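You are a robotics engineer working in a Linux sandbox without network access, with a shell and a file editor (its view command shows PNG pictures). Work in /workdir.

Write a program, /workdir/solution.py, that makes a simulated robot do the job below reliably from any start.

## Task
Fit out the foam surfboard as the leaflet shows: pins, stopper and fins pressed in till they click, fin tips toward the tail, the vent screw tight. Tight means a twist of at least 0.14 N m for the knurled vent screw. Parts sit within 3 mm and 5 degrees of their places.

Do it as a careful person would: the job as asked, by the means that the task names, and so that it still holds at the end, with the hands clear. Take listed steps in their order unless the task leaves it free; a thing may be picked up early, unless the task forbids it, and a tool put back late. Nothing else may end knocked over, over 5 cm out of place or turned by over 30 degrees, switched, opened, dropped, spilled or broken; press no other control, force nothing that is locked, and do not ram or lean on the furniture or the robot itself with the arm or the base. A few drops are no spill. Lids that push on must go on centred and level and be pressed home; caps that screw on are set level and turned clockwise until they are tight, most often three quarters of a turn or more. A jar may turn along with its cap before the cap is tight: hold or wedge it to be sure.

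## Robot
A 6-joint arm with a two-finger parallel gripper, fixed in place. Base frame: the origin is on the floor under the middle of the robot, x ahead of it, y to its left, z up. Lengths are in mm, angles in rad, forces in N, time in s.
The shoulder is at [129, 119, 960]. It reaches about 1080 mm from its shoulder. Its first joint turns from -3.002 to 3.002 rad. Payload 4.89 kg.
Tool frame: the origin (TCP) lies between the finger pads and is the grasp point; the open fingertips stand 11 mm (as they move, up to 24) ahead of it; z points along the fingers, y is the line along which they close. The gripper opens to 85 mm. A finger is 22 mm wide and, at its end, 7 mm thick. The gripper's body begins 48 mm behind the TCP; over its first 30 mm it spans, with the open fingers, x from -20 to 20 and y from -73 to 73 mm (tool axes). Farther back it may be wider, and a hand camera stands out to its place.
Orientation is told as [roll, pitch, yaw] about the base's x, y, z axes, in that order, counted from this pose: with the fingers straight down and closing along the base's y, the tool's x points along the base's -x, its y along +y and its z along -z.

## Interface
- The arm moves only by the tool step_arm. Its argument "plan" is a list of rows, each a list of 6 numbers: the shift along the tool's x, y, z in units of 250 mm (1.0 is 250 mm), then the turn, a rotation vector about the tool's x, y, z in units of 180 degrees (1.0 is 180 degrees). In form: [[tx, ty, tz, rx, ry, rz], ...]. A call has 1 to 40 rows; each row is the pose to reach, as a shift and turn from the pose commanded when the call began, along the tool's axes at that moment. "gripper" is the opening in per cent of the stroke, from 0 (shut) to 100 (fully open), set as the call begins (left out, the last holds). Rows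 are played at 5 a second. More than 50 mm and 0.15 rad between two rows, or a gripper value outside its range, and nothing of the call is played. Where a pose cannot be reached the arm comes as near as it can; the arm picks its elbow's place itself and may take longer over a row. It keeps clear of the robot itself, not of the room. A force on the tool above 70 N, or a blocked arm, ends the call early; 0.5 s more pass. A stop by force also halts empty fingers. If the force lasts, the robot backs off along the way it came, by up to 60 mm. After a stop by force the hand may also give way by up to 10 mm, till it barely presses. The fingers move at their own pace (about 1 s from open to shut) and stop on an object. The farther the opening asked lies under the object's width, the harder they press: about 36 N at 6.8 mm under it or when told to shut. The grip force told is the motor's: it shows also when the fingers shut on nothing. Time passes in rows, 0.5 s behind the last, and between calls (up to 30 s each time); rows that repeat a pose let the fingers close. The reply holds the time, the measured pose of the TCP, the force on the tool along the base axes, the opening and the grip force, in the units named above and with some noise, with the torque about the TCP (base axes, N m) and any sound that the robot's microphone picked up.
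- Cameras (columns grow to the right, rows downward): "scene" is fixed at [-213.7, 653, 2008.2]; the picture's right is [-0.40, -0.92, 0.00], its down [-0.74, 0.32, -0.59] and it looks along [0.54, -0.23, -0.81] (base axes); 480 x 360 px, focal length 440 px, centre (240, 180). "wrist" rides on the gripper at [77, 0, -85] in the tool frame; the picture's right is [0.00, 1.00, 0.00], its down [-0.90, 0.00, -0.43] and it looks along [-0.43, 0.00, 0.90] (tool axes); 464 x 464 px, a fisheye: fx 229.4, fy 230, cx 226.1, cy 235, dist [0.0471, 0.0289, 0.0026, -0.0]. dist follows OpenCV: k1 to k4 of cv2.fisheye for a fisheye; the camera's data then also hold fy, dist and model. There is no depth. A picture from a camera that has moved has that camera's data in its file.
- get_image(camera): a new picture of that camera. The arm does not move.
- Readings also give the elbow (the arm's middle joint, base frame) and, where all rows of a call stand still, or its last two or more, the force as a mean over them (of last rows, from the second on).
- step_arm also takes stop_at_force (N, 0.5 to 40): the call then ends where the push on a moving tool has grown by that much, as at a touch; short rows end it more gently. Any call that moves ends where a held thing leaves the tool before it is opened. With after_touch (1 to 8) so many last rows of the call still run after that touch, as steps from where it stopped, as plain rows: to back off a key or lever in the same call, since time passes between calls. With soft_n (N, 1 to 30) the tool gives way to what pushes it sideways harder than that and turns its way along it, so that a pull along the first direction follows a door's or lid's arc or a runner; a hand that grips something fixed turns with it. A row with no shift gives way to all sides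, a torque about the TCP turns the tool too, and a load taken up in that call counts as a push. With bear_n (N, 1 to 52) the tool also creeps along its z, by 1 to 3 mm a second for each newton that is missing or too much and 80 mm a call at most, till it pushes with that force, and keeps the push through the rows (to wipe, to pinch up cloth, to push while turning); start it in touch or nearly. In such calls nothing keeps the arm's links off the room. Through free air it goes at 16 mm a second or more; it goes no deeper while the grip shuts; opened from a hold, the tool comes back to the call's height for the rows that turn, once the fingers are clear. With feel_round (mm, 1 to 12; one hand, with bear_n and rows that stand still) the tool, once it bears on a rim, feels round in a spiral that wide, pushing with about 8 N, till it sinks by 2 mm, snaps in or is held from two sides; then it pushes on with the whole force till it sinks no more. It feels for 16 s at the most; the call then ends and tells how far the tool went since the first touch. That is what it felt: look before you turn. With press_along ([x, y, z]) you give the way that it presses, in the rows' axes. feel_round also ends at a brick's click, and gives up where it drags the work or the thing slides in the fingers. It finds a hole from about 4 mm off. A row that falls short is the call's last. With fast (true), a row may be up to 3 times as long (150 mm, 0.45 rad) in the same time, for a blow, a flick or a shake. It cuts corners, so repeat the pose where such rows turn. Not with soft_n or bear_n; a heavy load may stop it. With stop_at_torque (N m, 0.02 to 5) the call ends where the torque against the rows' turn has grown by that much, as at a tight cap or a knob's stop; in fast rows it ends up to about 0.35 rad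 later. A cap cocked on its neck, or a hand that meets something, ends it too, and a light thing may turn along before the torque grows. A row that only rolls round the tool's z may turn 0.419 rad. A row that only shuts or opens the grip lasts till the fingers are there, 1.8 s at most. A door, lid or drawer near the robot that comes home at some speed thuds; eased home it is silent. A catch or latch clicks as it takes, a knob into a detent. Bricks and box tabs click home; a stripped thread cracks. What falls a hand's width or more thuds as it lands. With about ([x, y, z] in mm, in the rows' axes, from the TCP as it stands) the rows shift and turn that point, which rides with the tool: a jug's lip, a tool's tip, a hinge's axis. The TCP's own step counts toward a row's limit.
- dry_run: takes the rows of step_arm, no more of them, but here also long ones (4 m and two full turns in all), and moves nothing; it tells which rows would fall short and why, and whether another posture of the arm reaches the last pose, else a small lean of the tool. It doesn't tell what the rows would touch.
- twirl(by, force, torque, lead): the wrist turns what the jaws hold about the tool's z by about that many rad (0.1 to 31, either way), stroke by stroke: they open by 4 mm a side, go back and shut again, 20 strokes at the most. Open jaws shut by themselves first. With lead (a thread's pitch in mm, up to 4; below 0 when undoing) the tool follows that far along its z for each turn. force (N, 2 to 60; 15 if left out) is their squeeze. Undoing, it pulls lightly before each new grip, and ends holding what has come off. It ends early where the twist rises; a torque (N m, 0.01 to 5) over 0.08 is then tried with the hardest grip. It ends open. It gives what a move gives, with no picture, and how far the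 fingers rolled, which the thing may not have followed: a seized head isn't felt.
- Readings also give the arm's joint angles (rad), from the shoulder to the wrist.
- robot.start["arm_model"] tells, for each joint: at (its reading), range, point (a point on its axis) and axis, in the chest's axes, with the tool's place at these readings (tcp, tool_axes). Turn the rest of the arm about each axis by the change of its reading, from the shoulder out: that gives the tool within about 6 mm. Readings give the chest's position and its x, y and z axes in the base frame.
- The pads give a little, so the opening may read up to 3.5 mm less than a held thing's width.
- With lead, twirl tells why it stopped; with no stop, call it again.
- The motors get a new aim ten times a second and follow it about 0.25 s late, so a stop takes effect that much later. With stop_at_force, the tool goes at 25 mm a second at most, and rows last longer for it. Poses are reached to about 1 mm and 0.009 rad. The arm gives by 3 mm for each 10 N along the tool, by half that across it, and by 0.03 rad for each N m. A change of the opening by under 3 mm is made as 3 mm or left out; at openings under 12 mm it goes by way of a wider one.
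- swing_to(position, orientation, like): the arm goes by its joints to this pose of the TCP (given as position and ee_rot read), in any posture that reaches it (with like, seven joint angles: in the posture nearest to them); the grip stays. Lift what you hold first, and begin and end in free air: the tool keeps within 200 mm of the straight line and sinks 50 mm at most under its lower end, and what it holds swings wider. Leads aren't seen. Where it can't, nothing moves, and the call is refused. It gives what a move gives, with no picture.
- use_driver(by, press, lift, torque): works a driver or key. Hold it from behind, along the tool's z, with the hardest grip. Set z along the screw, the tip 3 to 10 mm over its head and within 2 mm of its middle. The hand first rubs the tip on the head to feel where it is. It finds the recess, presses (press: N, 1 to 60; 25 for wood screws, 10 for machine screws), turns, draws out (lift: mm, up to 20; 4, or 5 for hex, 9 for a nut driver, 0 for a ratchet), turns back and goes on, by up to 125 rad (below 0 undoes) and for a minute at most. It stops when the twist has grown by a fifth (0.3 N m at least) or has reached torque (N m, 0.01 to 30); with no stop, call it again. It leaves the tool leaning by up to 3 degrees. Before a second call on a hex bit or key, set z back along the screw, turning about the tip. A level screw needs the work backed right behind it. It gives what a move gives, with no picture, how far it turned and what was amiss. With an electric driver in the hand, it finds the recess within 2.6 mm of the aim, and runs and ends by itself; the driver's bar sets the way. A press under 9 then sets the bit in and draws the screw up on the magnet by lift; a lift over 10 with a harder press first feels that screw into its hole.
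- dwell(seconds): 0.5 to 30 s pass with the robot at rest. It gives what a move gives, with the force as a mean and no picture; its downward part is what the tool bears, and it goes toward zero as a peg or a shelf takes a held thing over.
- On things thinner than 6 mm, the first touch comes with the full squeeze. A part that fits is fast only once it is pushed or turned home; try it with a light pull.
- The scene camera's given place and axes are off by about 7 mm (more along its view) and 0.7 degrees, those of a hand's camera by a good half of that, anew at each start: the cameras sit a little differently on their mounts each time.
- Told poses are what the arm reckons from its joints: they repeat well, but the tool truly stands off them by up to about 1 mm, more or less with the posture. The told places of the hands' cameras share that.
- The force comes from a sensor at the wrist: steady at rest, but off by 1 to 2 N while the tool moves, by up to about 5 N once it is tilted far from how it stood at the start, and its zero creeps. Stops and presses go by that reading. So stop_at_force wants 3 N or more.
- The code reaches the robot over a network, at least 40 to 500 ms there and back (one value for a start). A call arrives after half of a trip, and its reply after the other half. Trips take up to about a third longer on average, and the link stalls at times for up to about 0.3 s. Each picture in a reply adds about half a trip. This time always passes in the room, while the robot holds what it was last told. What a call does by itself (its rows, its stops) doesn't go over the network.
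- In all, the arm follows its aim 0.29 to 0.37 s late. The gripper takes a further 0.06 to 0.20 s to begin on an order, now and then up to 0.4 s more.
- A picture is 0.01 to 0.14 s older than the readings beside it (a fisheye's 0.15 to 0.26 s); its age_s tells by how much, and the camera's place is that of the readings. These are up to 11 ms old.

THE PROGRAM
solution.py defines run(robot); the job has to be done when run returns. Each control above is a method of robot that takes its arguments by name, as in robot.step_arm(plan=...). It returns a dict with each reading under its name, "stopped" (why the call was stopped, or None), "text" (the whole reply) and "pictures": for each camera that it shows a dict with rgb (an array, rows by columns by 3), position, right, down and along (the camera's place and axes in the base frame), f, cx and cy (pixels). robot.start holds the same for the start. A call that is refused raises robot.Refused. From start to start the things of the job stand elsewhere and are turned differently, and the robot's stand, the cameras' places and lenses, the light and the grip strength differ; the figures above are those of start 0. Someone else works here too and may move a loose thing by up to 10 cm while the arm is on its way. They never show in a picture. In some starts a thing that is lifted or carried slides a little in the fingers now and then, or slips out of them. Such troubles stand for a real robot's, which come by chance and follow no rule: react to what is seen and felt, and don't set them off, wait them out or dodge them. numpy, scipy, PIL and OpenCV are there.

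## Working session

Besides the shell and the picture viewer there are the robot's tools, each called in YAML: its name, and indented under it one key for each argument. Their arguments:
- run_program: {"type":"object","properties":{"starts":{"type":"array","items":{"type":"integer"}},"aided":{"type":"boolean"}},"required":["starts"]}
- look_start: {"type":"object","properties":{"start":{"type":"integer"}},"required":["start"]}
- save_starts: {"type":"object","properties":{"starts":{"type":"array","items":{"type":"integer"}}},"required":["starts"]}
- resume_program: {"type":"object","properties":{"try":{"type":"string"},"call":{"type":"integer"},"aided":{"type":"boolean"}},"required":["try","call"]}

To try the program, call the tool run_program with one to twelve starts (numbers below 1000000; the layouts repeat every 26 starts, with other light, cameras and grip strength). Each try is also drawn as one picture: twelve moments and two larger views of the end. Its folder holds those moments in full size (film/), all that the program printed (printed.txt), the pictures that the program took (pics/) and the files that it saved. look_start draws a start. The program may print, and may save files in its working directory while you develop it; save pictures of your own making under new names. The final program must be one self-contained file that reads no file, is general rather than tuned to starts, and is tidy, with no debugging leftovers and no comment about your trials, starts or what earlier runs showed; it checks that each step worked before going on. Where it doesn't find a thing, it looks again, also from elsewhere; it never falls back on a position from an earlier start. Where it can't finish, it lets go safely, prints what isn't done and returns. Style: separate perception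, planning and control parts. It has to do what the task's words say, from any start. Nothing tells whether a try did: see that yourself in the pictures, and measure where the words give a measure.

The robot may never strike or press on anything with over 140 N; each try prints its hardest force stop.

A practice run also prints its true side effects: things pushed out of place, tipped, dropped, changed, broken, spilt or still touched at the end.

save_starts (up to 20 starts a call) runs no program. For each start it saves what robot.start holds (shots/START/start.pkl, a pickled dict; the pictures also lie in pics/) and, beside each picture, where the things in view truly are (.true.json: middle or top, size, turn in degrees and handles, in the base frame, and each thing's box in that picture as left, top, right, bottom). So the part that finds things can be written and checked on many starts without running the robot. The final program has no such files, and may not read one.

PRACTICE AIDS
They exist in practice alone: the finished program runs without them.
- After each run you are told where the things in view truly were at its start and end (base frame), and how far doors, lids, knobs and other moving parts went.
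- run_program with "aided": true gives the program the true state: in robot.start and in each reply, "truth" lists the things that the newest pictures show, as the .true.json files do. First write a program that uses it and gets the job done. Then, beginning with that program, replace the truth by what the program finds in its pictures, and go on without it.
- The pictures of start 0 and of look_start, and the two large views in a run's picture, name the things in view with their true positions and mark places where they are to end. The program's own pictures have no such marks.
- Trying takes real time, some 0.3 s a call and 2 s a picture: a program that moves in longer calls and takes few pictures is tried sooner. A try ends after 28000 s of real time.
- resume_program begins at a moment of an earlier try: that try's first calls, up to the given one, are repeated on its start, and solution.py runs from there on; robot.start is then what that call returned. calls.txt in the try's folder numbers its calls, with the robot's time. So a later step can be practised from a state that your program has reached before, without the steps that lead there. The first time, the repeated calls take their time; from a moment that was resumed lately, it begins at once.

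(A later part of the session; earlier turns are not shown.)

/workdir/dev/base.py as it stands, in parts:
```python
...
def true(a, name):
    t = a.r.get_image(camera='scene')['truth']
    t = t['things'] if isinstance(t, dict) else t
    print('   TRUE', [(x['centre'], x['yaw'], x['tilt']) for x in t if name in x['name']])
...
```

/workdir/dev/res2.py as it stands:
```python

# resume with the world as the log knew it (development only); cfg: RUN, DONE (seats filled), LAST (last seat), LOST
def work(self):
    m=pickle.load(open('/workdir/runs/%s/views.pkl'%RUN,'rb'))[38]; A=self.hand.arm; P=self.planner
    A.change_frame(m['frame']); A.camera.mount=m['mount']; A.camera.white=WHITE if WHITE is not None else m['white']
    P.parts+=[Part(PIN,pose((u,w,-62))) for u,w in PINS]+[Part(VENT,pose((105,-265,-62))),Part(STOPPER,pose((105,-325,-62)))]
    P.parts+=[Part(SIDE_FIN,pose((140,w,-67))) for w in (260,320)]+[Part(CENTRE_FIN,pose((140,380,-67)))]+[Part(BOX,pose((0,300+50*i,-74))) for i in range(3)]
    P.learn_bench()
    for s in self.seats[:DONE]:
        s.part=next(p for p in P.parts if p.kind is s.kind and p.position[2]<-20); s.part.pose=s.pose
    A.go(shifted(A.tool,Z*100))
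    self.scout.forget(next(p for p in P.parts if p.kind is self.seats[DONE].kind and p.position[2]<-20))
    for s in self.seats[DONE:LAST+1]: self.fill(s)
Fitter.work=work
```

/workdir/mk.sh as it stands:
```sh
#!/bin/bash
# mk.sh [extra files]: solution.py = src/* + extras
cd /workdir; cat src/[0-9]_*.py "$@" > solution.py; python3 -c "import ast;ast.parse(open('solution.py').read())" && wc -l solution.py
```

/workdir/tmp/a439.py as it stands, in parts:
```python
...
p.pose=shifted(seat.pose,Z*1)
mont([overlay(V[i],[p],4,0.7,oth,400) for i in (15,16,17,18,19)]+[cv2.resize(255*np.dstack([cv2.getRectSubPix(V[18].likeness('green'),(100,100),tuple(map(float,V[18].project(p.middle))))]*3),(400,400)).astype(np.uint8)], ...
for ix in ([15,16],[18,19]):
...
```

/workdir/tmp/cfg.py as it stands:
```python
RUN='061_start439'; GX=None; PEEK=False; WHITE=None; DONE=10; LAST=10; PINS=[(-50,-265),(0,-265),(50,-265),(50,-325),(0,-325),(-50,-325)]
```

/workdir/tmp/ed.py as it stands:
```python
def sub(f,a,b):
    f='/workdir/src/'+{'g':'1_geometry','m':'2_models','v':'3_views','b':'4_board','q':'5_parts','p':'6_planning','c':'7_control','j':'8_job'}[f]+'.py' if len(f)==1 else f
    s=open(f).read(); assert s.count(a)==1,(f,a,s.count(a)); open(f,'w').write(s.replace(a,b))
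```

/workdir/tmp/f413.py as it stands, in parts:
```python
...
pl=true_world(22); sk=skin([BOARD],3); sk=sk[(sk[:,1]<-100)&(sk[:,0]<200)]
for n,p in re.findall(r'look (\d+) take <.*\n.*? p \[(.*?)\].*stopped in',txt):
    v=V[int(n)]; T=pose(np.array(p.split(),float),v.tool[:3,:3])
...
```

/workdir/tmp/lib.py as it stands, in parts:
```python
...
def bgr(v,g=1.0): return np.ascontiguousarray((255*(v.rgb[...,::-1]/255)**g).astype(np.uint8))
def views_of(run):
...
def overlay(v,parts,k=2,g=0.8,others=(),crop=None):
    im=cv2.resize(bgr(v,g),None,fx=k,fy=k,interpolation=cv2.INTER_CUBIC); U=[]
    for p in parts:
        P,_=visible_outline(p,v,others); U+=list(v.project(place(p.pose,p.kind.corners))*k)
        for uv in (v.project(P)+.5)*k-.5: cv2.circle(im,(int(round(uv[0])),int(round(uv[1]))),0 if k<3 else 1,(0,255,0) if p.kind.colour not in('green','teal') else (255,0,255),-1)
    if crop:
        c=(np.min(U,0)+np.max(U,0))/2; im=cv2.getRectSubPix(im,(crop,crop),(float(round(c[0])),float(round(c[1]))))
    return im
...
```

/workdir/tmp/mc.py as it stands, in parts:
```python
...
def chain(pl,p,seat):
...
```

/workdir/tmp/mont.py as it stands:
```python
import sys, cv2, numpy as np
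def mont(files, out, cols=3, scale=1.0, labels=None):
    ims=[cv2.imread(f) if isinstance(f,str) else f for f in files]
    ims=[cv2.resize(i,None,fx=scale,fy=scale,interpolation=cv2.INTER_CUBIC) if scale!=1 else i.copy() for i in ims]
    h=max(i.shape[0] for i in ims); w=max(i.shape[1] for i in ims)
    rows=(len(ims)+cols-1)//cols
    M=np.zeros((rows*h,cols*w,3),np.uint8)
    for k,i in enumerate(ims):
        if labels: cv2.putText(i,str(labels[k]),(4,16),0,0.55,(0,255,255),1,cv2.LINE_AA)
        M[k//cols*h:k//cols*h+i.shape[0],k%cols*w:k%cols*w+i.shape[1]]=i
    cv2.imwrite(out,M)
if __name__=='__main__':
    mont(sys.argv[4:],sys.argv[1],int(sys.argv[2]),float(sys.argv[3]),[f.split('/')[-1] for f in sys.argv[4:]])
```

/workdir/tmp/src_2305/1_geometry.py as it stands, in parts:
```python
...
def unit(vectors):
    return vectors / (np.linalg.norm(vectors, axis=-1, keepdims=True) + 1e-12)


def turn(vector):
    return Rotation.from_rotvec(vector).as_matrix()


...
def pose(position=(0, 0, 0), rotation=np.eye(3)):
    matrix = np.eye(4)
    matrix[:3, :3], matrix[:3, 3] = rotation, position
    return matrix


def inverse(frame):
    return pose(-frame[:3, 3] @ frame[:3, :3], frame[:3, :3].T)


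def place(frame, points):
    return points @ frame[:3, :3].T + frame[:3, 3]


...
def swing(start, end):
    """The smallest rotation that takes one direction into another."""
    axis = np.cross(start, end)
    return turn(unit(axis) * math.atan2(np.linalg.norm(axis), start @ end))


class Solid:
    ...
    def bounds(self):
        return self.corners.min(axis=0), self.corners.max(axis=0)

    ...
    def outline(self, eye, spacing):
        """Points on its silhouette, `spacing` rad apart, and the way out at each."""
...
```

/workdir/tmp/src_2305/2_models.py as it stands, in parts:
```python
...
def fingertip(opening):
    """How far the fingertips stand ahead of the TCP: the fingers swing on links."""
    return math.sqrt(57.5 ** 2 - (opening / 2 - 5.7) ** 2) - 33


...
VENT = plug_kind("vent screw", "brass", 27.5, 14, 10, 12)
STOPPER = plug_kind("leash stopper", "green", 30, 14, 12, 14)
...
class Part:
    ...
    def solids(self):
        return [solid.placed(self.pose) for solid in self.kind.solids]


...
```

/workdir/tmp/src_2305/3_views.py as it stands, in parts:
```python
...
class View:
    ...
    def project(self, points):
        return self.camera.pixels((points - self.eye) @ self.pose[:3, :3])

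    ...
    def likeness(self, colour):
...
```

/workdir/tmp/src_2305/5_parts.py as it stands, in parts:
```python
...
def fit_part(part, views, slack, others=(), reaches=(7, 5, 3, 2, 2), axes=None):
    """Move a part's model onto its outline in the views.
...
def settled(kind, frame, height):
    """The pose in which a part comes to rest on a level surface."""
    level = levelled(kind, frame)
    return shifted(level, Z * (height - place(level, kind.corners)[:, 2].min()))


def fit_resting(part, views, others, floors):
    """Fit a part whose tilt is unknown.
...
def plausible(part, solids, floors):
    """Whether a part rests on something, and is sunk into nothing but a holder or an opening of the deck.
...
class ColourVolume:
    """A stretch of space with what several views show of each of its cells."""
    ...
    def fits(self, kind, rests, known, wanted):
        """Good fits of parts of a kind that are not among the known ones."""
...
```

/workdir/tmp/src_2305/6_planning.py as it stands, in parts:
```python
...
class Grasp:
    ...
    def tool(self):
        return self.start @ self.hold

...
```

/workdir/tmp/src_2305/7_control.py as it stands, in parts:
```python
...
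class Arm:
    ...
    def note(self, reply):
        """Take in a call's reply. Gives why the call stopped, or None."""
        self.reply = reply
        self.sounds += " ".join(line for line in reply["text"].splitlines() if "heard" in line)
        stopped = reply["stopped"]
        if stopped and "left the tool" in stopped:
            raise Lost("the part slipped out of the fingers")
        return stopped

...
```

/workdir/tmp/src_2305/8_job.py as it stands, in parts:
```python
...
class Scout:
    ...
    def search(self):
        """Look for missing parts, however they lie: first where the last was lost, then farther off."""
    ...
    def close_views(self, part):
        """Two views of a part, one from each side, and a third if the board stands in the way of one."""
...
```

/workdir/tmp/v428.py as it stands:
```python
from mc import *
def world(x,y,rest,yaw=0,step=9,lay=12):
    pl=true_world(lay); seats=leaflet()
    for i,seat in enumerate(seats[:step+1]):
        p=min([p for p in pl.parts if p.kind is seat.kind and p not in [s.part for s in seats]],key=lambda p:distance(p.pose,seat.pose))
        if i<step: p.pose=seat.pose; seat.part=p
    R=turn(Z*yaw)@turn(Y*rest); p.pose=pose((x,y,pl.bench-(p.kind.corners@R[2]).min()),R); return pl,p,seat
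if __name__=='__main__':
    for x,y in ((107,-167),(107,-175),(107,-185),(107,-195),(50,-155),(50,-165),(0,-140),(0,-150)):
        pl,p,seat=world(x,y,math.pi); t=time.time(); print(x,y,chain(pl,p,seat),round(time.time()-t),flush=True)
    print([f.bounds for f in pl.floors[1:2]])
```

```bash
cd /workdir/tmp; d=../runs/068_start439; grep -n "left the tool" $d/log.txt | cut -c1-200; awk '/left the tool/{f=1} f' $d/log.txt | grep -v "^ #" | cut -c1-110 | head -24; cat > c439.py <<'E'
from lib import *
import re
np.set_printoptions(precision=2,suppress=True,linewidth=160)
V=views_of('068_start439')
txt=open('/workdir/runs/068_start439/log.txt').read(); i0=int(re.search(r'look (\d+)',txt[txt.index('left the tool'):]).group(1))
c3=place(inverse(V[i0].meta['frame']),np.array([783,342,752.])); print(i0,c3)
ims=[]; ix=list(range(i0,i0+9))
for i in ix:
    v=V[i]; c=v.project(c3)
    im=cv2.resize(bgr(v,0.6),None,fx=4,fy=4,interpolation=cv2.INTER_CUBIC)
    a=cv2.getRectSubPix(im,(300,300),(float(c[0]*4),float(c[1]*4)))
    b=cv2.resize(255*np.dstack([cv2.getRectSubPix(v.likeness('brass'),(75,75),tuple(map(float,c)))]*3),(150,150)).astype(np.uint8); a[-100:,-100:]=b[25:125,25:125]
    ims.append(a)
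mont(ims,'/workdir/tmp/m1.png',3,1.0,ix)
E
timeout 100 python c439.py; awk '/> fill centre fin$/{f=1} f' ../runs/068_start448/log.txt | grep -v "^look" | cut -c1-215 | grep -v "'stop_at_force': 12" | head -60
```

```text
415: #415 step_arm 4  t 680.1 p [ 104.3 -264.1   60.6] F [-0.3, -0.2, -0.6] T [0.04, -0.02, 0.0] w 0.0 stopped in row 4: the held thing left the tool; the commanded pose is now the measured one
> scan 104 -264 ['vent screw']
look 79 peek < scan < g < search
look 80 peek < scan < g < search
look 81 peek < scan < g < search
look 82 peek < scan < g < search
look 83 peek < close_views < examine < g
look 84 peek < close_views < examine < g
look 85 peek < close_views < examine < g
!! examine Lost('the vent screw is not where it was')
> scan 60 -310 ['vent screw']
look 86 peek < scan < g < search
look 87 peek < scan < g < search
look 88 peek < scan < g < search
look 89 peek < scan < g < search
look 90 peek < close_views < examine < g
look 91 peek < close_views < examine < g
look 92 peek < close_views < examine < g
!! examine Lost('the vent screw is not where it was')
> scan 60 0 ['vent screw']
look 93 peek < scan < g < search
look 94 peek < scan < g < search
look 95 peek < scan < g < search
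look 96 peek < scan < g < search
> scan 60 -540 ['vent screw']
79 [ 103.54 -181.72  -78.28]
> fill centre fin
 #538 step_arm 7  t 967.6 p [172.  284.6 138.7] F [0.0, -0.3, 0.7] T [0.04, -0.01, -0.02] w 32.0 
 #539 step_arm 2  t 968.8 p [172.7 284.2  66.1] F [0.5, 0.5, 0.6] T [-0.08, 0.08, -0.01] w 32.0 
 #542 step_arm 5  t 972.2 p [172.1 475.3  65.9] F [0.4, 0.4, 0.0] T [-0.07, 0.07, -0.01] w 32.0 
= examine q0.97 centre fin [139.7, 379.9, -68.0] h-0.1 lean0.0 true-est None
> move fit tilt [-0.0, -0.0] yaw-0 -> [0.0, 0.0] yaw-0 at [0.0, 0.0, 8.0] w7  0s
 #545 step_arm 1  t 974.8 p [172.6 474.4  72.6] F [0.1, 0.0, -0.4] T [-0.02, 0.02, -0.02] w 32.0 
 #546 step_arm 3 {'gripper': 37.6} t 976.2 p [139.7 379.5  73. ] F [-0.8, 0.8, -0.5] T [-0.14, -0.1, -0.02] w 32.0 
 #549 step_arm 20 {'stop_at_force': 6} t 982.6 p [140.1 380.2  -3.6] F [0.0, 0.3, 0.0] T [-0.07, 0.01, 0.01] w 32.0 
 #550 step_arm 3 {'stop_at_force': 6} t 984.0 p [139.7 380.  -12. ] F [0.3, 0.5, 0.1] T [-0.09, 0.05, -0.01] w 32.0 
 #551 step_arm 1 {'gripper': 0.0} t 985.7 p [139.7 380.  -11.9] F [0.0, 1.0, 0.5] T [-0.15, 0.02, -0.01] w 6.4 mean force: [0.24, 0.6, 0.3]
= take centre fin [139.7, 380.1, -68.1] h0.1 lean0.0 true-est None
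 #552 step_arm 6 {'stop_at_force': 15} t 987.7 p [139.7 380.    9.1] F [0.3, 0.0, -1.3] T [-0.02, 0.05, -0.02] w 6.4 
 #553 step_arm 5  t 989.7 p [139.1 380.3 115.3] F [0.2, 0.7, -1.4] T [-0.09, 0.03, -0.02] w 6.4 
 #554 step_arm 16  t 993.8 p [249.9   0.7 114.3] F [0.0, 0.3, -0.3] T [-0.06, 0.01, -0.02] w 6.4 
 #555 step_arm 10  t 996.6 p [ -0.3   0.4 114. ] F [1.0, 1.2, -0.5] T [-0.18, 0.16, -0.01] w 6.4 
 #556 step_arm 6 {'stop_at_force': 4} t 998.7 p [ 0.2  0.4 91.9] F [0.1, 0.6, 0.6] T [-0.09, 0.01, -0.01] w 6.4 
 #557 step_arm 1  t 999.8 p [ 0.   0.5 90.7] F [-0.1, 0.3, -0.1] T [-0.04, -0.01, 0.0] w 6.4 
 #558 step_arm 2 {'stop_at_force': 4} t 1001.0 p [ 0.1  0.6 83.5] F [0.0, -0.5, -0.4] T [0.06, 0.01, -0.01] w 6.4 
 #559 step_arm 4 {'stop_at_force': 4} t 1002.5 p [ 0.2  0.4 77.6] F [0.6, -0.3, -0.2] T [0.01, 0.09, -0.01] w 6.4 stopped in row 4: the force on the tool changed by as much as was asked; 
= touch_down [0.0, 0.0, 0.0] depth 1.5 true None
 #560 step_arm 13 {'bear_n': 24} t 1005.9 p [-0.6  0.2 73.8] F [-4.1, -1.8, 22.9] T [0.12, 0.05, -0.05] w 6.4 mean force: [-3.71, -2.93, 19.84]
 #561 step_arm 1  t 1007.0 p [-0.6  0.1 74. ] F [-1.0, -1.0, 7.7] T [0.14, -0.03, -0.03] w 6.4 
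 #562 step_arm 24 {'stop_at_force': 4} t 1008.1 p [-0.3  0.2 74.2] F [0.3, -0.5, 2.0] T [0.05, -0.08, -0.03] w 6.4 stopped in row 2: the force on the tool changed by as much as was asked; 
 #563 step_arm 1 {'gripper': 37.6} t 1009.8 p [-0.4  0.2 74.2] F [0.4, 0.1, 0.6] T [-0.03, 0.06, -0.01] w 32.0 mean force: [0.41, -0.24, 0.87]
 #566 step_arm 1  t 1015.6 p [ -0.6   0.2 153.3] F [0.4, 0.4, -0.1] T [-0.08, 0.06, -0.03] w 32.0 
 #567 step_arm 3  t 1017.1 p [ 32.4  94.5 153.6] F [0.6, 0.1, -0.1] T [-0.02, 0.09, -0.01] w 32.0 
 #570 step_arm 5  t 1020.4 p [ 30.7 -95.4 154.1] F [0.4, 0.1, 0.2] T [-0.04, 0.06, -0.03] w 32.0 
= examine q0.98 centre fin [6.1, -1.0, 17.0] h-0.7 lean11.9 true-est None
> move fit tilt [4.0, -11.0] yaw-1 -> [0.0, 0.0] yaw-0 at [0.0, 0.0, 8.0] w7  0s
 #573 step_arm 3 {'gripper': 37.6} t 1023.5 p [ -4.3  -5.2 154.4] F [-0.1, 0.0, 0.0] T [0.0, 0.0, -0.04] w 32.0 
 #574 step_arm 1  t 1024.5 p [ -4.7  -5.1 152.7] F [-0.3, -0.6, -0.5] T [0.09, -0.01, -0.03] w 32.0 
 #577 step_arm 19 {'stop_at_force': 6} t 1030.8 p [-4.  -4.8 80.2] F [-0.5, -0.8, 0.4] T [0.08, -0.04, -0.04] w 32.0 
 #578 step_arm 2 {'stop_at_force': 6} t 1032.0 p [-5.2 -5.  72.1] F [0.6, 0.0, 0.5] T [-0.03, 0.1, -0.01] w 32.0 
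 #579 step_arm 1 {'gripper': 0.0} t 1033.7 p [-5.1 -5.  71.8] F [0.5, -0.3, 0.3] T [0.01, 0.08, -0.01] w 6.4 mean force: [0.53, -0.17, 0.48]
= take centre fin [6.1, -1.0, 17.0] h-0.7 lean11.9 true-est None
 #580 step_arm 8 {'stop_at_force': 15} t 1036.1 p [ -5.3  -5.5 100.8] F [0.4, -0.6, -0.8] T [0.11, 0.1, -0.01] w 5.2 
 #581 step_arm 1  t 1037.3 p [ -5.4  -5.2 114.7] F [-0.1, -0.2, -0.4] T [0.02, 0.01, -0.03] w 5.2 
 #582 step_arm 2  t 1038.5 p [ -0.2   0.6 115.4] F [0.2, -0.9, -0.5] T [0.1, 0.03, -0.02] w 4.8 
 #583 step_arm 7 {'stop_at_force': 4} t 1039.7 p [ -0.3   0.  114.9] F [0.1, -0.1, 0.9] T [-0.02, -0.06, 0.0] w 4.8 stopped in row 3: the force on the tool changed by as much as was asked; 
 #584 step_arm 2  t 1041.0 p [  0.9   0.7 125.4] F [0.2, -0.6, -0.4] T [0.06, 0.03, -0.03] w 4.8 
 #585 step_arm 2 {'stop_at_force': 4} t 1042.2 p [  1.4   0.5 117.6] F [0.6, 0.4, 0.0] T [-0.07, 0.09, -0.01] w 4.8 
 #586 step_arm 4 {'stop_at_force': 4} t 1043.9 p [  1.5   0.4 105. ] F [0.3, -0.1, 0.1] T [0.03, 0.05, 0.0] w 4.8 
= touch_down [0.0, 0.0, 0.0] depth 8.6 true None
 #587 step_arm 13 {'bear_n': 24} t 1047.3 p [ 3.6 -0.3 97.2] F [2.2, 2.3, 23.3] T [-0.2, 0.18, 0.0] w 5.2 mean force: [1.67, 1.98, 18.64]
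 #588 step_arm 1  t 1048.4 p [ 2.8 -0.5 97.4] F [2.1, 2.4, 7.4] T [-0.05, 0.0, 0.0] w 5.2 
 #589 step_arm 13 {'bear_n': 32} t 1051.8 p [ 3.9 -0.3 96.8] F [1.8, 1.8, 32.2] T [-0.3, 0.31, 0.0] w 5.2 mean force: [1.84, 1.94, 28.87]
 #590 step_arm 1  t 1052.9 p [ 3.3 -0.5 97. ] F [3.6, 2.9, 10.9] T [0.07, -0.12, 0.01] w 5.2 
 #591 step_arm 1  t 1054.0 p [ 2.9  0.2 97.4] F [2.2, 1.7, 2.6] T [0.11, -0.15, 0.01] w 5.2 
 #592 step_arm 1  t 1055.0 p [ 3.2  0.2 97.3] F [1.9, 1.6, 5.9] T [0.07, -0.05, -0.01] w 5.2 
 #593 step_arm 24 {'stop_at_force': 4} t 1056.2 p [ 2.9  0.4 97.4] F [1.9, 1.7, 1.1] T [0.0, -0.18, 0.02] w 5.2 stopped in row 3: the force on the tool changed by as much as was asked; 
 #594 step_arm 1 {'gripper': 37.6} t 1057.7 p [ 1.6  0.1 97.3] F [0.0, 0.3, 0.6] T [-0.07, 0.01, -0.01] w 32.0 mean force: [0.45, 0.55, 0.58]
 #597 step_arm 3  t 1063.9 p [ 19.1  94.7 154.2] F [0.5, 0.3, -0.5] T [-0.06, 0.09, -0.01] w 32.0 
 #598 step_arm 1  t 1065.0 p [ 18.7  95.6 141.7] F [0.8, -0.1, 0.0] T [0.0, 0.13, 0.01] w 32.0 
 #601 step_arm 5  t 1068.3 p [ 19.1 -96.  141.4] F [-0.3, 0.1, 0.2] T [-0.04, -0.05, 0.0] w 32.0 
= examine q0.98 centre fin [6.8, -0.3, 15.6] h-0.2 lean14.3 true-est None
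> move fit tilt [-0.0, -14.0] yaw-0 -> [0.0, 0.0] yaw-0 at [0.0, 0.0, 8.0] w7  0s
 #604 step_arm 1  t 1070.9 p [ 19.3 -95.6 147.3] F [0.4, -0.2, -0.7] T [0.0, 0.07, -0.02] w 32.0 
 #605 step_arm 3 {'gripper': 37.6} t 1072.4 p [ -7.5   0.2 147.1] F [0.6, -0.2, 0.1] T [0.02, 0.12, -0.01] w 32.0 
 #608 step_arm 18 {'stop_at_force': 6} t 1078.3 p [-7.2 -0.6 78. ] F [0.5, -0.3, 0.4] T [0.02, 0.1, 0.0] w 32.0 
```

View /workdir/tmp/m1.png

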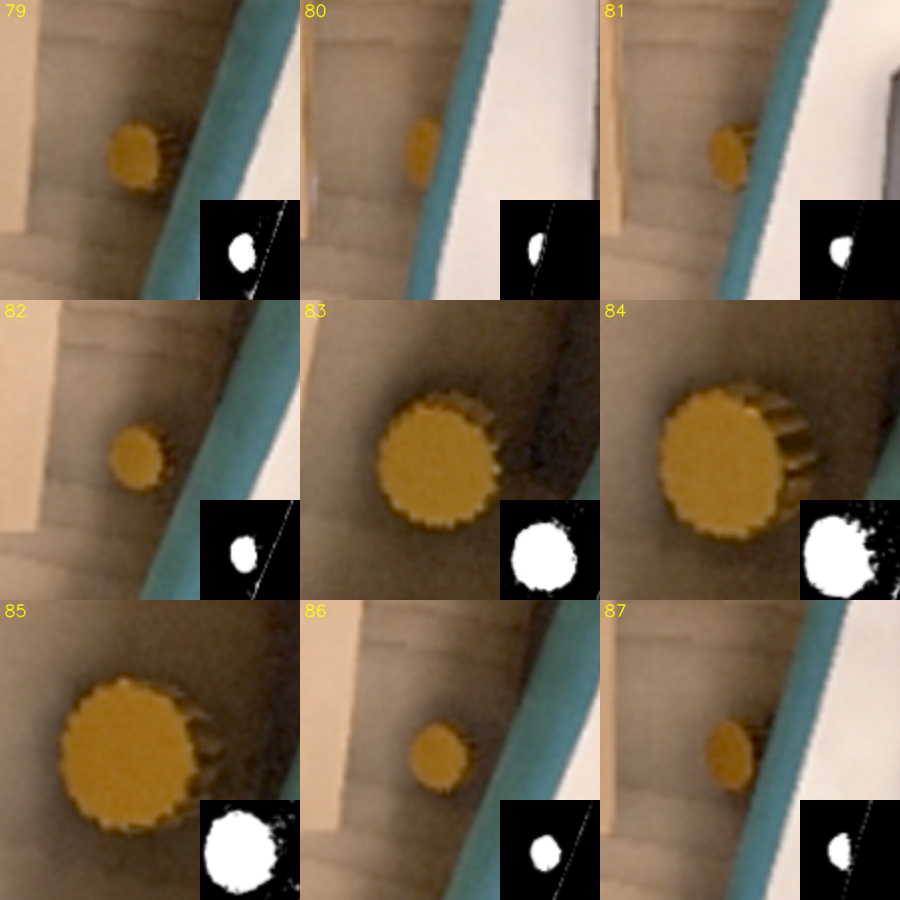

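```bash
cd /workdir/tmp; cat > d439.py <<'E'
from v428 import *
np.set_printoptions(precision=2,suppress=True,linewidth=160)
V=views_of('068_start439')
pl,p,seat=world(103.5,-181.7,VENT.rests[1][1],-math.pi/2,step=9,lay=439%26); oth=pl.solids(skip=p); true=p.pose.copy(); print(true[:3,3],true[:3,2])
for scan,close in (([79,80,81,82],[83,84,85]),([86,87,88,89],[90,91,92])):
    x,y=(104,-264) if scan[0]==79 else (60,-310)
    vol=ColourVolume([V[i] for i in scan],np.array([x-190,y-170,-100]),(x+150,y+170,60),4,oth,pl.floors)
    for f in vol.fits(VENT,VENT.rests,[],1):
        print('scan q%.2f d%.2f'%(f.quality,f.doubt),f.pose[:3,3],f.pose[:3,2],'bottom %.1f'%Part(VENT,f.pose).bottom)
        g=fit_resting(Part(VENT,f.pose),[V[i] for i in close],oth,pl.floors); print('   close q%.2f d%.2f'%(g.quality,g.doubt),g.pose[:3,3],g.pose[:3,2],'bottom %.1f'%Part(VENT,g.pose).bottom,plausible(Part(VENT,g.pose),oth,pl.floors))
    for vs in (scan,close):
        g=fit_resting(Part(VENT,true),[V[i] for i in vs],oth,pl.floors); print('from true q%.2f d%.2f'%(g.quality,g.doubt),g.pose[:3,3],g.pose[:3,2],'bottom %.1f'%Part(VENT,g.pose).bottom)
        g=fit_part(Part(VENT,true),[V[i] for i in vs],(6,6,.05,1e-3,1e-3,.1),oth,(5,3,2,2),pose(true[:3,3])); print('     lying q%.2f d%.2f'%(g.quality,g.doubt),g.pose[:3,3],g.pose[:3,2])
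p.pose=true; print(chain(pl,p,seat))
E
OMP_NUM_THREADS=1 timeout 150 python d439.py
```

```text
[ 103.5  -181.7   -79.42] [ 0.   -0.77  0.64]
scan q0.62 d0.36 [ 106.07 -186.04  -76.44] [ 0.  0. -1.] bottom -90.4
   close q0.62 d0.14 [ 107.49 -183.44  -73.67] [-0.23 -0.04 -0.97] bottom -90.3 True
scan q0.64 d0.35 [ 107.23 -189.8   -79.43] [-0.5   0.58  0.64] bottom -90.0
   close q0.62 d0.17 [ 109.39 -187.81  -81.69] [-0.65  0.42  0.64] bottom -92.3 True
scan q0.64 d0.86 [ 104.27 -183.19  -78.38] [ 0.3  -0.95 -0.  ] bottom -92.1
   close q0.51 d0.22 [ 102.92 -182.43  -75.97] [ 0.44 -0.9   0.  ] bottom -89.7 True
scan q0.65 d0.86 [ 105.14 -183.14  -77.76] [ 0.18 -0.98 -0.  ] bottom -91.5
   close q0.56 d0.20 [ 103.58 -181.34  -76.9 ] [ 0.32 -0.95  0.  ] bottom -90.7 True
scan q0.62 d0.36 [ 106.13 -186.03  -76.56] [ 0.  0. -1.] bottom -90.6
   close q0.56 d0.14 [ 106.02 -183.59  -73.46] [-0.  0. -1.] bottom -87.5 True
scan q0.65 d0.86 [ 105.13 -183.17  -77.6 ] [ 0.17 -0.98 -0.  ] bottom -91.3
   close q0.56 d0.21 [ 103.6  -181.26  -76.96] [ 0.28 -0.96 -0.  ] bottom -90.7 True
scan q0.69 d0.32 [ 105.9  -181.35  -79.42] [-0.26 -0.73  0.64] bottom -90.0
   close q0.76 d0.11 [ 106.29 -179.39  -81.92] [-0.14 -0.76  0.64] bottom -92.5 True
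scan q0.62 d0.36 [ 106.07 -186.05  -76.35] [ 0.  0. -1.] bottom -90.4
   close q0.56 d0.14 [ 105.99 -183.63  -73.44] [-0.  0. -1.] bottom -87.4 True
scan q0.61 d0.36 [ 106.11 -186.03  -76.54] [ 0.  0. -1.] bottom -90.5
   close q0.56 d0.14 [ 106.09 -183.56  -73.59] [-0.  0. -1.] bottom -87.6 True
scan q0.65 d0.34 [ 107.83 -188.94  -79.42] [-0.64  0.43  0.64] bottom -90.0
   close q0.62 d0.16 [ 109.54 -187.76  -81.61] [-0.66  0.4   0.64] bottom -92.2 True
from true q0.69 d0.32 [ 103.75 -181.08  -79.42] [ 0.03 -0.77  0.64] bottom -90.0
     lying q0.70 d0.32 [ 104.28 -181.07  -79.42] [-0.03 -0.77  0.64]
from true q0.74 d0.12 [ 106.33 -179.42  -81.82] [-0.15 -0.76  0.64] bottom -92.4
     lying q0.76 d0.12 [ 104.77 -180.48  -79.42] [-0.03 -0.77  0.64]
scan q0.71 d0.66 [ 102.86 -184.65  -72.59] [ 0.25 -0.97 -0.  ] bottom -86.3
   close q0.48 d0.23 [ 105.48 -180.63  -77.03] [-0.03 -1.   -0.  ] bottom -90.8 True
scan q0.64 d0.39 [ 107.92 -190.39  -79.43] [-0.53  0.56  0.64] bottom -90.0
   close q0.68 d0.16 [ 108.77 -186.9   -83.35] [-0.52  0.33  0.79] bottom -95.1 False
scan q0.61 d0.69 [ 107.32 -197.02  -72.78] [-0.4   0.92 -0.  ] bottom -86.5
   close q0.52 d0.20 [ 108.77 -194.07  -75.96] [-0.47  0.88  0.  ] bottom -89.7 True
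scan q0.66 d0.36 [ 105.44 -185.96  -72.6 ] [ 0.  0. -1.] bottom -86.6
   close q0.56 d0.15 [ 106.41 -183.6   -74.24] [-0.  0. -1.] bottom -88.2 True
scan q0.66 d0.35 [ 108.07 -182.64  -79.45] [-0.5  -0.59  0.64] bottom -90.0
   close q0.75 d0.12 [ 106.37 -179.45  -82.07] [-0.14 -0.76  0.64] bottom -92.6 True
scan q0.65 d0.35 [ 105.46 -185.98  -72.64] [ 0.  0. -1.] bottom -86.6
   close q0.55 d0.15 [ 106.35 -183.68  -74.05] [-0.  0. -1.] bottom -88.1 True
scan q0.63 d0.37 [ 107.83 -190.22  -79.42] [-0.54  0.55  0.64] bottom -90.0
   close q0.61 d0.13 [ 108.76 -189.18  -79.46] [-0.65  0.42  0.64] bottom -90.0 True
scan q0.65 d0.36 [ 105.42 -186.    -72.6 ] [ 0.  0. -1.] bottom -86.6
   close q0.55 d0.15 [ 106.41 -183.58  -74.29] [-0. -0. -1.] bottom -88.3 True
scan q0.64 d0.49 [ 111.16 -190.91  -80.53] [-0.75  0.59  0.3 ] bottom -93.7
   close q0.61 d0.14 [ 108.75 -189.19  -79.43] [-0.65  0.41  0.64] bottom -90.0 True
scan q0.66 d0.35 [ 105.42 -186.01  -72.55] [ 0.  0. -1.] bottom -86.5
   close q0.55 d0.15 [ 106.42 -183.56  -74.33] [-0. -0. -1.] bottom -88.3 True
scan q0.65 d0.35 [ 105.43 -186.    -72.57] [ 0.  0. -1.] bottom -86.6
   close q0.55 d0.15 [ 106.39 -183.62  -74.21] [-0.  0. -1.] bottom -88.2 True
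scan q0.62 d0.37 [ 106.34 -191.98  -79.44] [-0.25  0.73  0.64] bottom -90.0
   close q0.70 d0.22 [ 108.12 -187.36  -82.75] [-0.45  0.35  0.82] bottom -94.7 True
scan q0.66 d0.35 [ 105.39 -185.99  -72.41] [ 0.  0. -1.] bottom -86.4
   close q0.56 d0.15 [ 106.4  -183.6   -74.27] [-0. -0. -1.] bottom -88.3 True
from true q0.69 d0.35 [ 106.5  -181.44  -79.42] [-0.29 -0.71  0.64] bottom -90.0
     lying q0.70 d0.33 [ 104.1  -181.13  -79.42] [-0.01 -0.77  0.64]
from true q0.77 d0.12 [ 106.18 -179.43  -82.08] [-0.11 -0.76  0.64] bottom -92.6
     lying q0.74 d0.13 [ 104.91 -180.62  -79.43] [-0.04 -0.77  0.64]
(True, ['drag(29>29)', 'stick(29>21)', 'fit(0>0)'])
```

```bash
cd /workdir/tmp; cat > e5.py <<'E'
from ed import sub
sub('q','''def fit_resting(part, views, others, floors):''','''def fit_lying(part, views, others, height):
    """Fit a part that lies on a level surface: it can only shift and turn on that."""
    lying = Part(part.kind, settled(part.kind, part.pose, height))
    return fit_part(lying, views, (6, 6, 0.05, 1e-3, 1e-3, 0.3), others, axes=pose(lying.position))


def fit_fallen(part, views, others, height):
    """Fit a plug on a level surface, trying each way that it can lie: shadows may hide much of its outline."""
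    kind = part.kind
    rotations = [turn(Z * k * math.pi / 4) @ turn(rest) for rest in kind.rests[1:] for k in range(8)]
    guesses = [Part(kind, pose(part.middle - rotation[:, 2] * kind.height / 2, rotation)) for rotation in rotations]
    return max((fit_lying(guess, views, others, height) for guess in guesses), key=lambda fit: fit.quality)


def fit_resting(part, views, others, floors):''')
sub('q','''        lying = Part(kind, settled(kind, level.pose, floors[0].bounds[1][2]))
        level = fit_part(lying, views, (6, 6, 0.05, 1e-3, 1e-3, 0.1), others, (5, 3, 2, 2), pose(lying.position))
''','''        level = fit_lying(Part(kind, level.pose), views, others, floors[0].bounds[1][2])
''')
sub('j','''        views = self.close_views(part)
        others = self.planner.solids(skip=part)
        fit = fit_resting(part, views, others, self.planner.floors)
        if not fit.good or fit.quality < 0.8 and not plausible(Part(part.kind, fit.pose), others, self.planner.floors):
''','''        views = self.close_views(part)
        others, floors, bench = self.planner.solids(skip=part), self.planner.floors, self.planner.bench
        fit = fit_resting(part, views, others, floors)
        if part.kind.form == "plug" and fit.quality < 0.85 and floors and not part.stands and part.bottom < bench + 10:
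            fallen = fit_fallen(part, views, others, bench)
            fit = fallen if fallen.quality > fit.quality - 0.07 else fit
        if not fit.good or fit.quality < 0.8 and not plausible(Part(part.kind, fit.pose), others, floors):
''')
E
python e5.py; cat > e439.py <<'E'
from v428 import *
np.set_printoptions(precision=2,suppress=True,linewidth=160)
V=views_of('068_start439')
pl,p,seat=world(103.5,-181.7,VENT.rests[1][1],-math.pi/2,step=9,lay=439%26); oth=pl.solids(skip=p)
for close in ([83,84,85],[90,91,92]):
  for T in (pose((106,-186,-76),turn(Y*math.pi)),pose((107,-190,-79),swing(Z,unit(np.array([-.5,.58,.64]))))):
    t=time.time(); g=fit_fallen(Part(VENT,T),[V[i] for i in close],oth,pl.bench); print('q%.2f d%.2f'%(g.quality,g.doubt),g.pose[:3,3],g.pose[:3,2],round(time.time()-t,1))
V=views_of('067_start439'); pl,p,seat=world(79,-187,math.pi/2,math.pi/2,step=10,lay=439%26); oth=pl.solids(skip=p)
for close in ([4,5,6],[7,8,9]):
    g=fit_fallen(p,[V[i] for i in close],oth,pl.bench); print(V[close[0]].meta['tag'],'q%.2f d%.2f'%(g.quality,g.doubt),g.pose[:3,3],g.pose[:3,2])
E
OMP_NUM_THREADS=1 timeout 150 python e439.py; cd ..; sed -n 415,420p runs/068_start439/log.txt | cut -c1-100; echo "RUN='068_start439'; GX=None; PEEK=False; WHITE=None; DONE=9; LAST=10; PINS=[(-50,-265),(0,-265),(50,-265),(50,-325),(0,-325),(-50,-325)]" > tmp/cfg.py
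```

```text
q0.75 d0.12 [ 104.93 -180.48  -79.42] [-0.04 -0.77  0.64] 1.0
q0.75 d0.12 [ 104.9  -180.48  -79.42] [-0.04 -0.77  0.64] 1.0
q0.74 d0.13 [ 104.98 -180.62  -79.43] [-0.05 -0.77  0.64] 1.0
q0.73 d0.13 [ 104.97 -180.61  -79.43] [-0.05 -0.77  0.64] 1.0
peek < close_views < examine < g q0.75 d0.10 [  80.06 -187.6   -77.87] [-0.02  0.81  0.59]
peek < close_views < examine < g q0.77 d0.10 [  79.98 -187.51  -77.87] [-0.02  0.81  0.59]
 #415 step_arm 4  t 680.1 p [ 104.3 -264.1   60.6] F [-0.3, -0.2, -0.6] T [0.04, -0.02, 0.0] w 0.0 s
 #416 step_arm 1 {'gripper': 37.6} t 681.9 p [ 104.4 -264.    60.6] F [0.0, -0.4, -1.0] T [0.06, 0.0
 #417 step_arm 3 {'stop_at_force': 12} t 683.5 p [ 104.6 -264.1   72.4] F [0.4, 0.1, -0.7] T [-0.01,
 #418 step_arm 12 {'stop_at_force': 12} t 687.0 p [ 104.  -263.8  117.4] F [-0.1, -0.3, -0.9] T [0.0
> scan 104 -264 ['vent screw']
 #419 step_arm 3  t 688.8 p [ 104.1 -263.3  200.1] F [-0.6, -0.2, -1.0] T [0.04, -0.09, -0.02] w 32.
```

```bash
cd /workdir; ./mk.sh dev/log.py dev/t1.py tmp/cfg.py dev/res.py dev/res2.py
```

```text
2131 solution.py
```

resume_program:
  try: "068_start439"
  call: 418

```text
start 439: the program ran to its end; ended at 1118 s after 155 calls; force stops 0; side effects: none; picture: runs/069_start439/film.png
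truly, at the start (base frame, mm): fin box middle [410.0, 520.0, 752.0], turned -40.0 degrees; fin box middle [369.0, 575.0, 752.0], turned -47.0 degrees; fin box middle [265.0, 663.0, 752.0], turned -54.0 degrees; push pin middle [732.0, 174.0, 765.0], turned -45.0 degrees; push pin middle [775.0, 132.0, 765.0], turned -45.0 degrees; push pin middle [768.0, 210.0, 765.0], turned -45.0 degrees; push pin middle [810.0, 167.0, 765.0], turned -45.0 degrees; push pin middle [803.0, 245.0, 765.0], turned -45.0 degrees; push pin middle [846.0, 203.0, 765.0], turned -45.0 degrees; knurled vent screw middle [842.0, 284.0, 769.0], turned -45.0 degrees; leash stopper middle [884.0, 241.0, 768.0], turned -45.0 degrees; centre fin middle [403.0, 757.0, 810.0], turned -45.0 degrees; side fin middle [446.0, 715.0, 805.0], turned -45.0 degrees; side fin middle [488.0, 673.0, 805.0], turned -45.0 degrees
truly, at the end (base frame, mm): fin box middle [752.0, 396.0, 826.0], turned -45.0 degrees; fin box middle [580.0, 397.0, 826.0], turned -45.0 degrees; fin box middle [579.0, 568.0, 826.0], turned -45.0 degrees; push pin middle [535.0, 352.0, 835.0], turned -44.0 degrees; push pin middle [797.0, 441.0, 835.0], turned -45.0 degrees; push pin middle [534.0, 523.0, 835.0], turned -44.0 degrees; push pin middle [706.0, 350.0, 835.0], turned -46.0 degrees; push pin middle [626.0, 442.0, 835.0], turned -45.0 degrees; push pin middle [624.0, 613.0, 835.0], turned -44.0 degrees; leash stopper middle [609.0, 312.0, 830.0], turned -45.0 degrees; centre fin middle [403.0, 757.0, 810.0], turned -45.0 degrees; side fin middle [446.0, 715.0, 805.0], turned -45.0 degrees; side fin middle [488.0, 673.0, 805.0], turned -45.0 degrees; leaflet middle [1124.0, 250.0, 873.0], turned -51.0 degrees
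Not done: right fin, left fin, centre fin
```

```bash
cd /workdir; ./mk.sh; d=$(ls -d runs/069*); grep -v "^ #\|^look" $d/log.txt | cut -c1-200; grep "twirl\|snap" $d/log.txt | cut -c1-330
```

```text
2009 solution.py
> fill vent screw
> scan 105 -265 ['vent screw']
= examine q0.42 vent screw [105.3, -180.6, -79.4] h-98.5 lean50.3 true-est None
= examine q0.68 vent screw [105.4, -180.6, -79.4] h-98.1 lean50.3 true-est None
> move drag tilt [29.0, -4.0] yaw82 -> [29.0, -4.0] yaw82 at [35.0, -201.0, -79.0] w28  run_in 3s
= take vent screw [105.8, -179.9, -81.0] h81.9 lean50.3 true-est None
= examine q0.84 vent screw [32.5, -200.4, -79.4] h-110.0 lean50.3 true-est None
> move stick tilt [18.0, -7.0] yaw70 -> [31.0, -0.0] yaw-90 at [105.0, -265.0, -62.0] w28  0s
= take vent screw [32.6, -200.3, -80.5] h70.0 lean50.3 true-est None
= check_hold firm q0.85 [0.1, 0.8, -0.4] [-0.0, -0.0, -0.0] | loose q0.92 [0.4, 0.6, -2.4] [-0.4, -0.3, -0.0] | true-prior None
= touch_down [0.0, 0.0, 0.0] depth 8.7 true None
= examine q0.92 vent screw [104.5, -264.7, -62.1] h-90.2 lean0.0 true-est None
> move fit tilt [-0.0, -0.0] yaw-0 -> [0.0, 0.0] yaw-0 at [155.0, 0.0, 0.0] w28  0s
= take vent screw [104.5, -264.7, -62.4] h-0.2 lean0.0 true-est None
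= check_hold firm q0.53 [0.0, 0.1, -0.4] [-0.0, 0.0, -0.0] | loose q0.65 [0.3, -0.5, -0.7] [-0.2, 2.1, 0.0] | true-prior None
= touch_down [0.0, 0.0, 0.0] depth 1.9 true None
= sits_right q0.86 [-0.2, 0.2, -1.2] [-0.1, -0.1, -0.0] true None
> fill leash stopper
= examine q1.00 leash stopper [105.1, -325.0, -62.7] h-0.0 lean0.0 true-est None
> move fit tilt [-0.0, -0.0] yaw-0 -> [0.0, 0.0] yaw-0 at [-40.0, -80.0, 0.0] w30  0s
= take leash stopper [105.2, -325.0, -62.8] h-0.0 lean0.0 true-est None
= check_hold firm q0.38 [0.0, -0.8, 0.0] [-0.0, -0.0, -0.0] | loose q0.38 [0.0, -0.9, 0.0] [-0.2, -0.1, -0.0] | true-prior None
= touch_down [0.0, 0.0, 0.0] depth 3.4 true None
= sits_right q1.00 [-0.1, 0.1, -0.2] [-0.0, -0.1, -0.0] true None
 #102 twirl 0 {'by': 12, 'force': 15, 'torque': 0.3, 'lead': 1.8} t 906.5 p [154.5   0.3  33.1] F [-0.3, 0.6, -0.6] T [-0.08, -0.06, -0.03] w 41.1 mean force: [-0.45, 0.28, -0.87] | fingers rolled: 12.008 | strokes: 5
 #103 twirl 0 {'by': 12, 'force': 15, 'torque': 0.3, 'lead': 1.8} t 957.0 p [153.6   0.3  30.3] F [-0.5, 0.4, 0.0] T [-0.06, -0.08, 0.0] w 40.8 mean force: [-0.41, 0.68, -0.02] | fingers rolled: 12.008 | strokes: 5
 #104 twirl 0 {'by': 12, 'force': 15, 'torque': 0.3, 'lead': 1.8} t 1008.1 p [154.    0.2  27.1] F [-1.0, -0.5, -0.1] T [0.07, -0.14, -0.02] w 40.8 mean force: [-1.11, -0.57, -0.03] | fingers rolled: 12.008 | strokes: 5
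 #105 twirl 0 {'by': 12, 'force': 15, 'torque': 0.3, 'lead': 1.8} t 1033.4 p [ 1.544e+02 -1.000e-01  2.760e+01] F [-0.6, -0.1, -0.6] T [0.01, -0.09, -0.02] w 40.8 mean force: [-0.43, -0.06, -0.59] | fingers rolled: 1.71 | strokes: 4 | stopped: the twist at the wrist rose to the torque asked for
 #141 step_arm 13 {'bear_n': 24} t 1099.0 p [-39.7 -79.3  24. ] F [-6.7, -5.6, 24.2] T [-0.1, 0.22, -0.02] w 29.7 mean force: [-5.74, -5.67, 20.97] | heard: snap
```

```bash
cd /workdir; for d in runs/061_start43[1-8] runs/068_*; do echo -n "$(basename $d) "; grep -A14 "= take leash" $d/log.txt | grep "= check_hold\|= touch_down" | head -2 | sed 's/| true-prior None//; s/true None//; s/= check_hold//; s/= touch_down \[0.0, 0.0, 0.0\]//' | tr '\n' ' '; echo; done | cut -c1-170; cd tmp; cat > f439.py <<'E'
from v428 import *
import re
ims=[]
for run in ('069_start439','068_start444','068_start452'):
    V=views_of(run); v=[v for v in V if 'check_hold' in v.meta['tag'] and abs(v.opening-29.5)<1 and v.tool[0,3]<0 and v.tool[1,3]<-60][-1]
    p=Part(STOPPER,pose(v.tool[:3,3]-Z*(1.5+fingertip(30))),held=True); ims.append(overlay(v,[p],4,0.7,(),400))
mont(ims,'/workdir/tmp/m1.png',3,1.0,[0,1,2])
E
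timeout 100 python f439.py
```

```text
061_start431  firm q0.66 [0.2, 0.1, 0.1] [-0.0, -0.0, 0.0] | loose q0.65 [0.3, 0.1, -0.0] [0.0, 0.3, 0.0]   depth 8.7  
061_start432  firm q0.56 [-0.1, 0.2, -0.3] [0.0, 0.0, -0.0] | loose q0.54 [0.0, 0.2, -0.5] [0.1, -0.0, -0.0]   depth 8.4  
061_start433  firm q0.32 [-0.0, -0.1, -0.1] [-0.0, -0.0, -0.0] | loose q0.32 [0.1, -0.1, -0.3] [-0.0, -0.2, 0.0]   depth 9.0  
061_start434  firm q0.32 [0.0, 0.1, 0.0] [-0.0, -0.0, 0.0] | loose q0.33 [0.1, 0.1, -0.0] [-0.2, -0.1, -0.0]   depth 9.0  
061_start435  firm q0.55 [0.4, 0.0, 0.3] [0.0, -0.0, -0.0] | loose q0.55 [0.5, 0.0, 0.2] [0.0, 0.5, -0.0]   depth 8.4  
061_start436  firm q0.31 [0.1, -0.3, 0.1] [-0.0, -0.0, 0.0] | loose q0.31 [0.0, -0.3, 0.4] [-0.2, -0.1, -0.0]   depth 8.8  
061_start437  firm q0.72 [0.2, 0.2, 0.1] [0.0, -0.0, 0.0] | loose q0.72 [0.3, 0.2, 0.0] [0.0, 0.2, 0.0]   depth 9.0  
061_start438  firm q0.58 [-0.1, 0.3, -0.5] [0.0, 0.0, 0.0] | loose q0.58 [0.2, 0.3, -0.9] [0.2, -0.1, 0.0]   depth 8.3  
068_start439 
068_start442  firm q0.87 [0.2, -0.0, 0.0] [-0.0, -0.0, -0.0] | loose q0.87 [0.4, -0.0, -0.2] [-0.1, -0.1, -0.0]   depth 8.9  
068_start443  firm q0.72 [0.2, 0.2, -0.0] [0.0, 0.0, 0.0] | loose q0.72 [0.4, 0.2, -0.3] [0.1, -0.2, 0.0]   depth 8.9  
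068_start444  firm q0.47 [0.2, 0.1, 0.1] [0.0, 0.0, 0.0] | loose q0.47 [0.2, 0.1, 0.0] [-0.0, 1.2, 0.0]   depth 8.9  
068_start445  firm q0.53 [0.1, -0.0, -0.1] [-0.0, 0.0, 0.0] | loose q0.53 [0.2, -0.0, -0.4] [-0.0, 0.9, 0.0]   depth 8.5  
068_start446  firm q0.78 [0.3, -0.0, 0.1] [0.0, -0.0, 0.0] | loose q0.78 [0.5, -0.0, -0.1] [0.0, -0.1, 0.0]   depth 8.4  
068_start447  firm q0.71 [0.3, -0.1, 0.2] [-0.0, -0.0, 0.0] | loose q0.70 [0.3, -0.1, 0.2] [-0.1, 0.4, 0.0]   depth 8.9  
068_start448  firm q0.88 [0.1, 0.1, -0.1] [-0.0, 0.0, 0.0] | loose q0.87 [0.3, 0.0, -0.4] [-0.1, -0.4, 0.0]   depth 8.9  
068_start449  firm q0.41 [0.2, 0.1, 0.3] [-0.0, -0.0, 0.0] | loose q0.42 [-0.0, 0.1, 1.0] [-0.0, 0.1, 0.0]   depth 9.3  
068_start450  firm q0.37 [0.2, -0.0, 0.3] [-0.0, -0.0, 0.0] | loose q0.37 [0.2, -0.0, 0.6] [-0.0, -0.5, 0.0]   depth 8.7  
068_start451  firm q0.38 [0.2, -0.3, 0.3] [-0.0, -0.0, -0.0] | loose q0.38 [0.1, -0.2, 0.8] [-0.1, -0.2, -0.0]   depth 9.4  
068_start452  firm q0.41 [-0.1, -0.2, -0.3] [-0.0, 0.0, 0.0] | loose q0.46 [0.2, -0.2, -1.3] [-0.2, 0.4, 0.0]   depth 8.5  
```

View /workdir/tmp/m1.png

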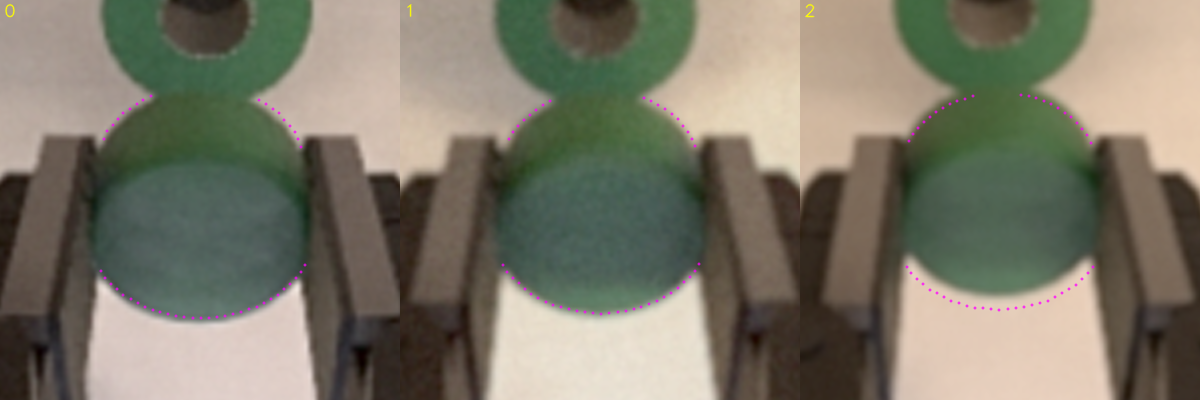

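```bash
cd /workdir; ./mk.sh; awk 'length>120{print FILENAME": "FNR}' solution.py; grep -c "pickle\|open(" solution.py; rm -rf tmp/src_2330; cp -r src tmp/src_2330; md5sum solution.py
```

```text
2009 solution.py
0
7ca46cb7bd43258d4888d18cc1d49643  solution.py
```

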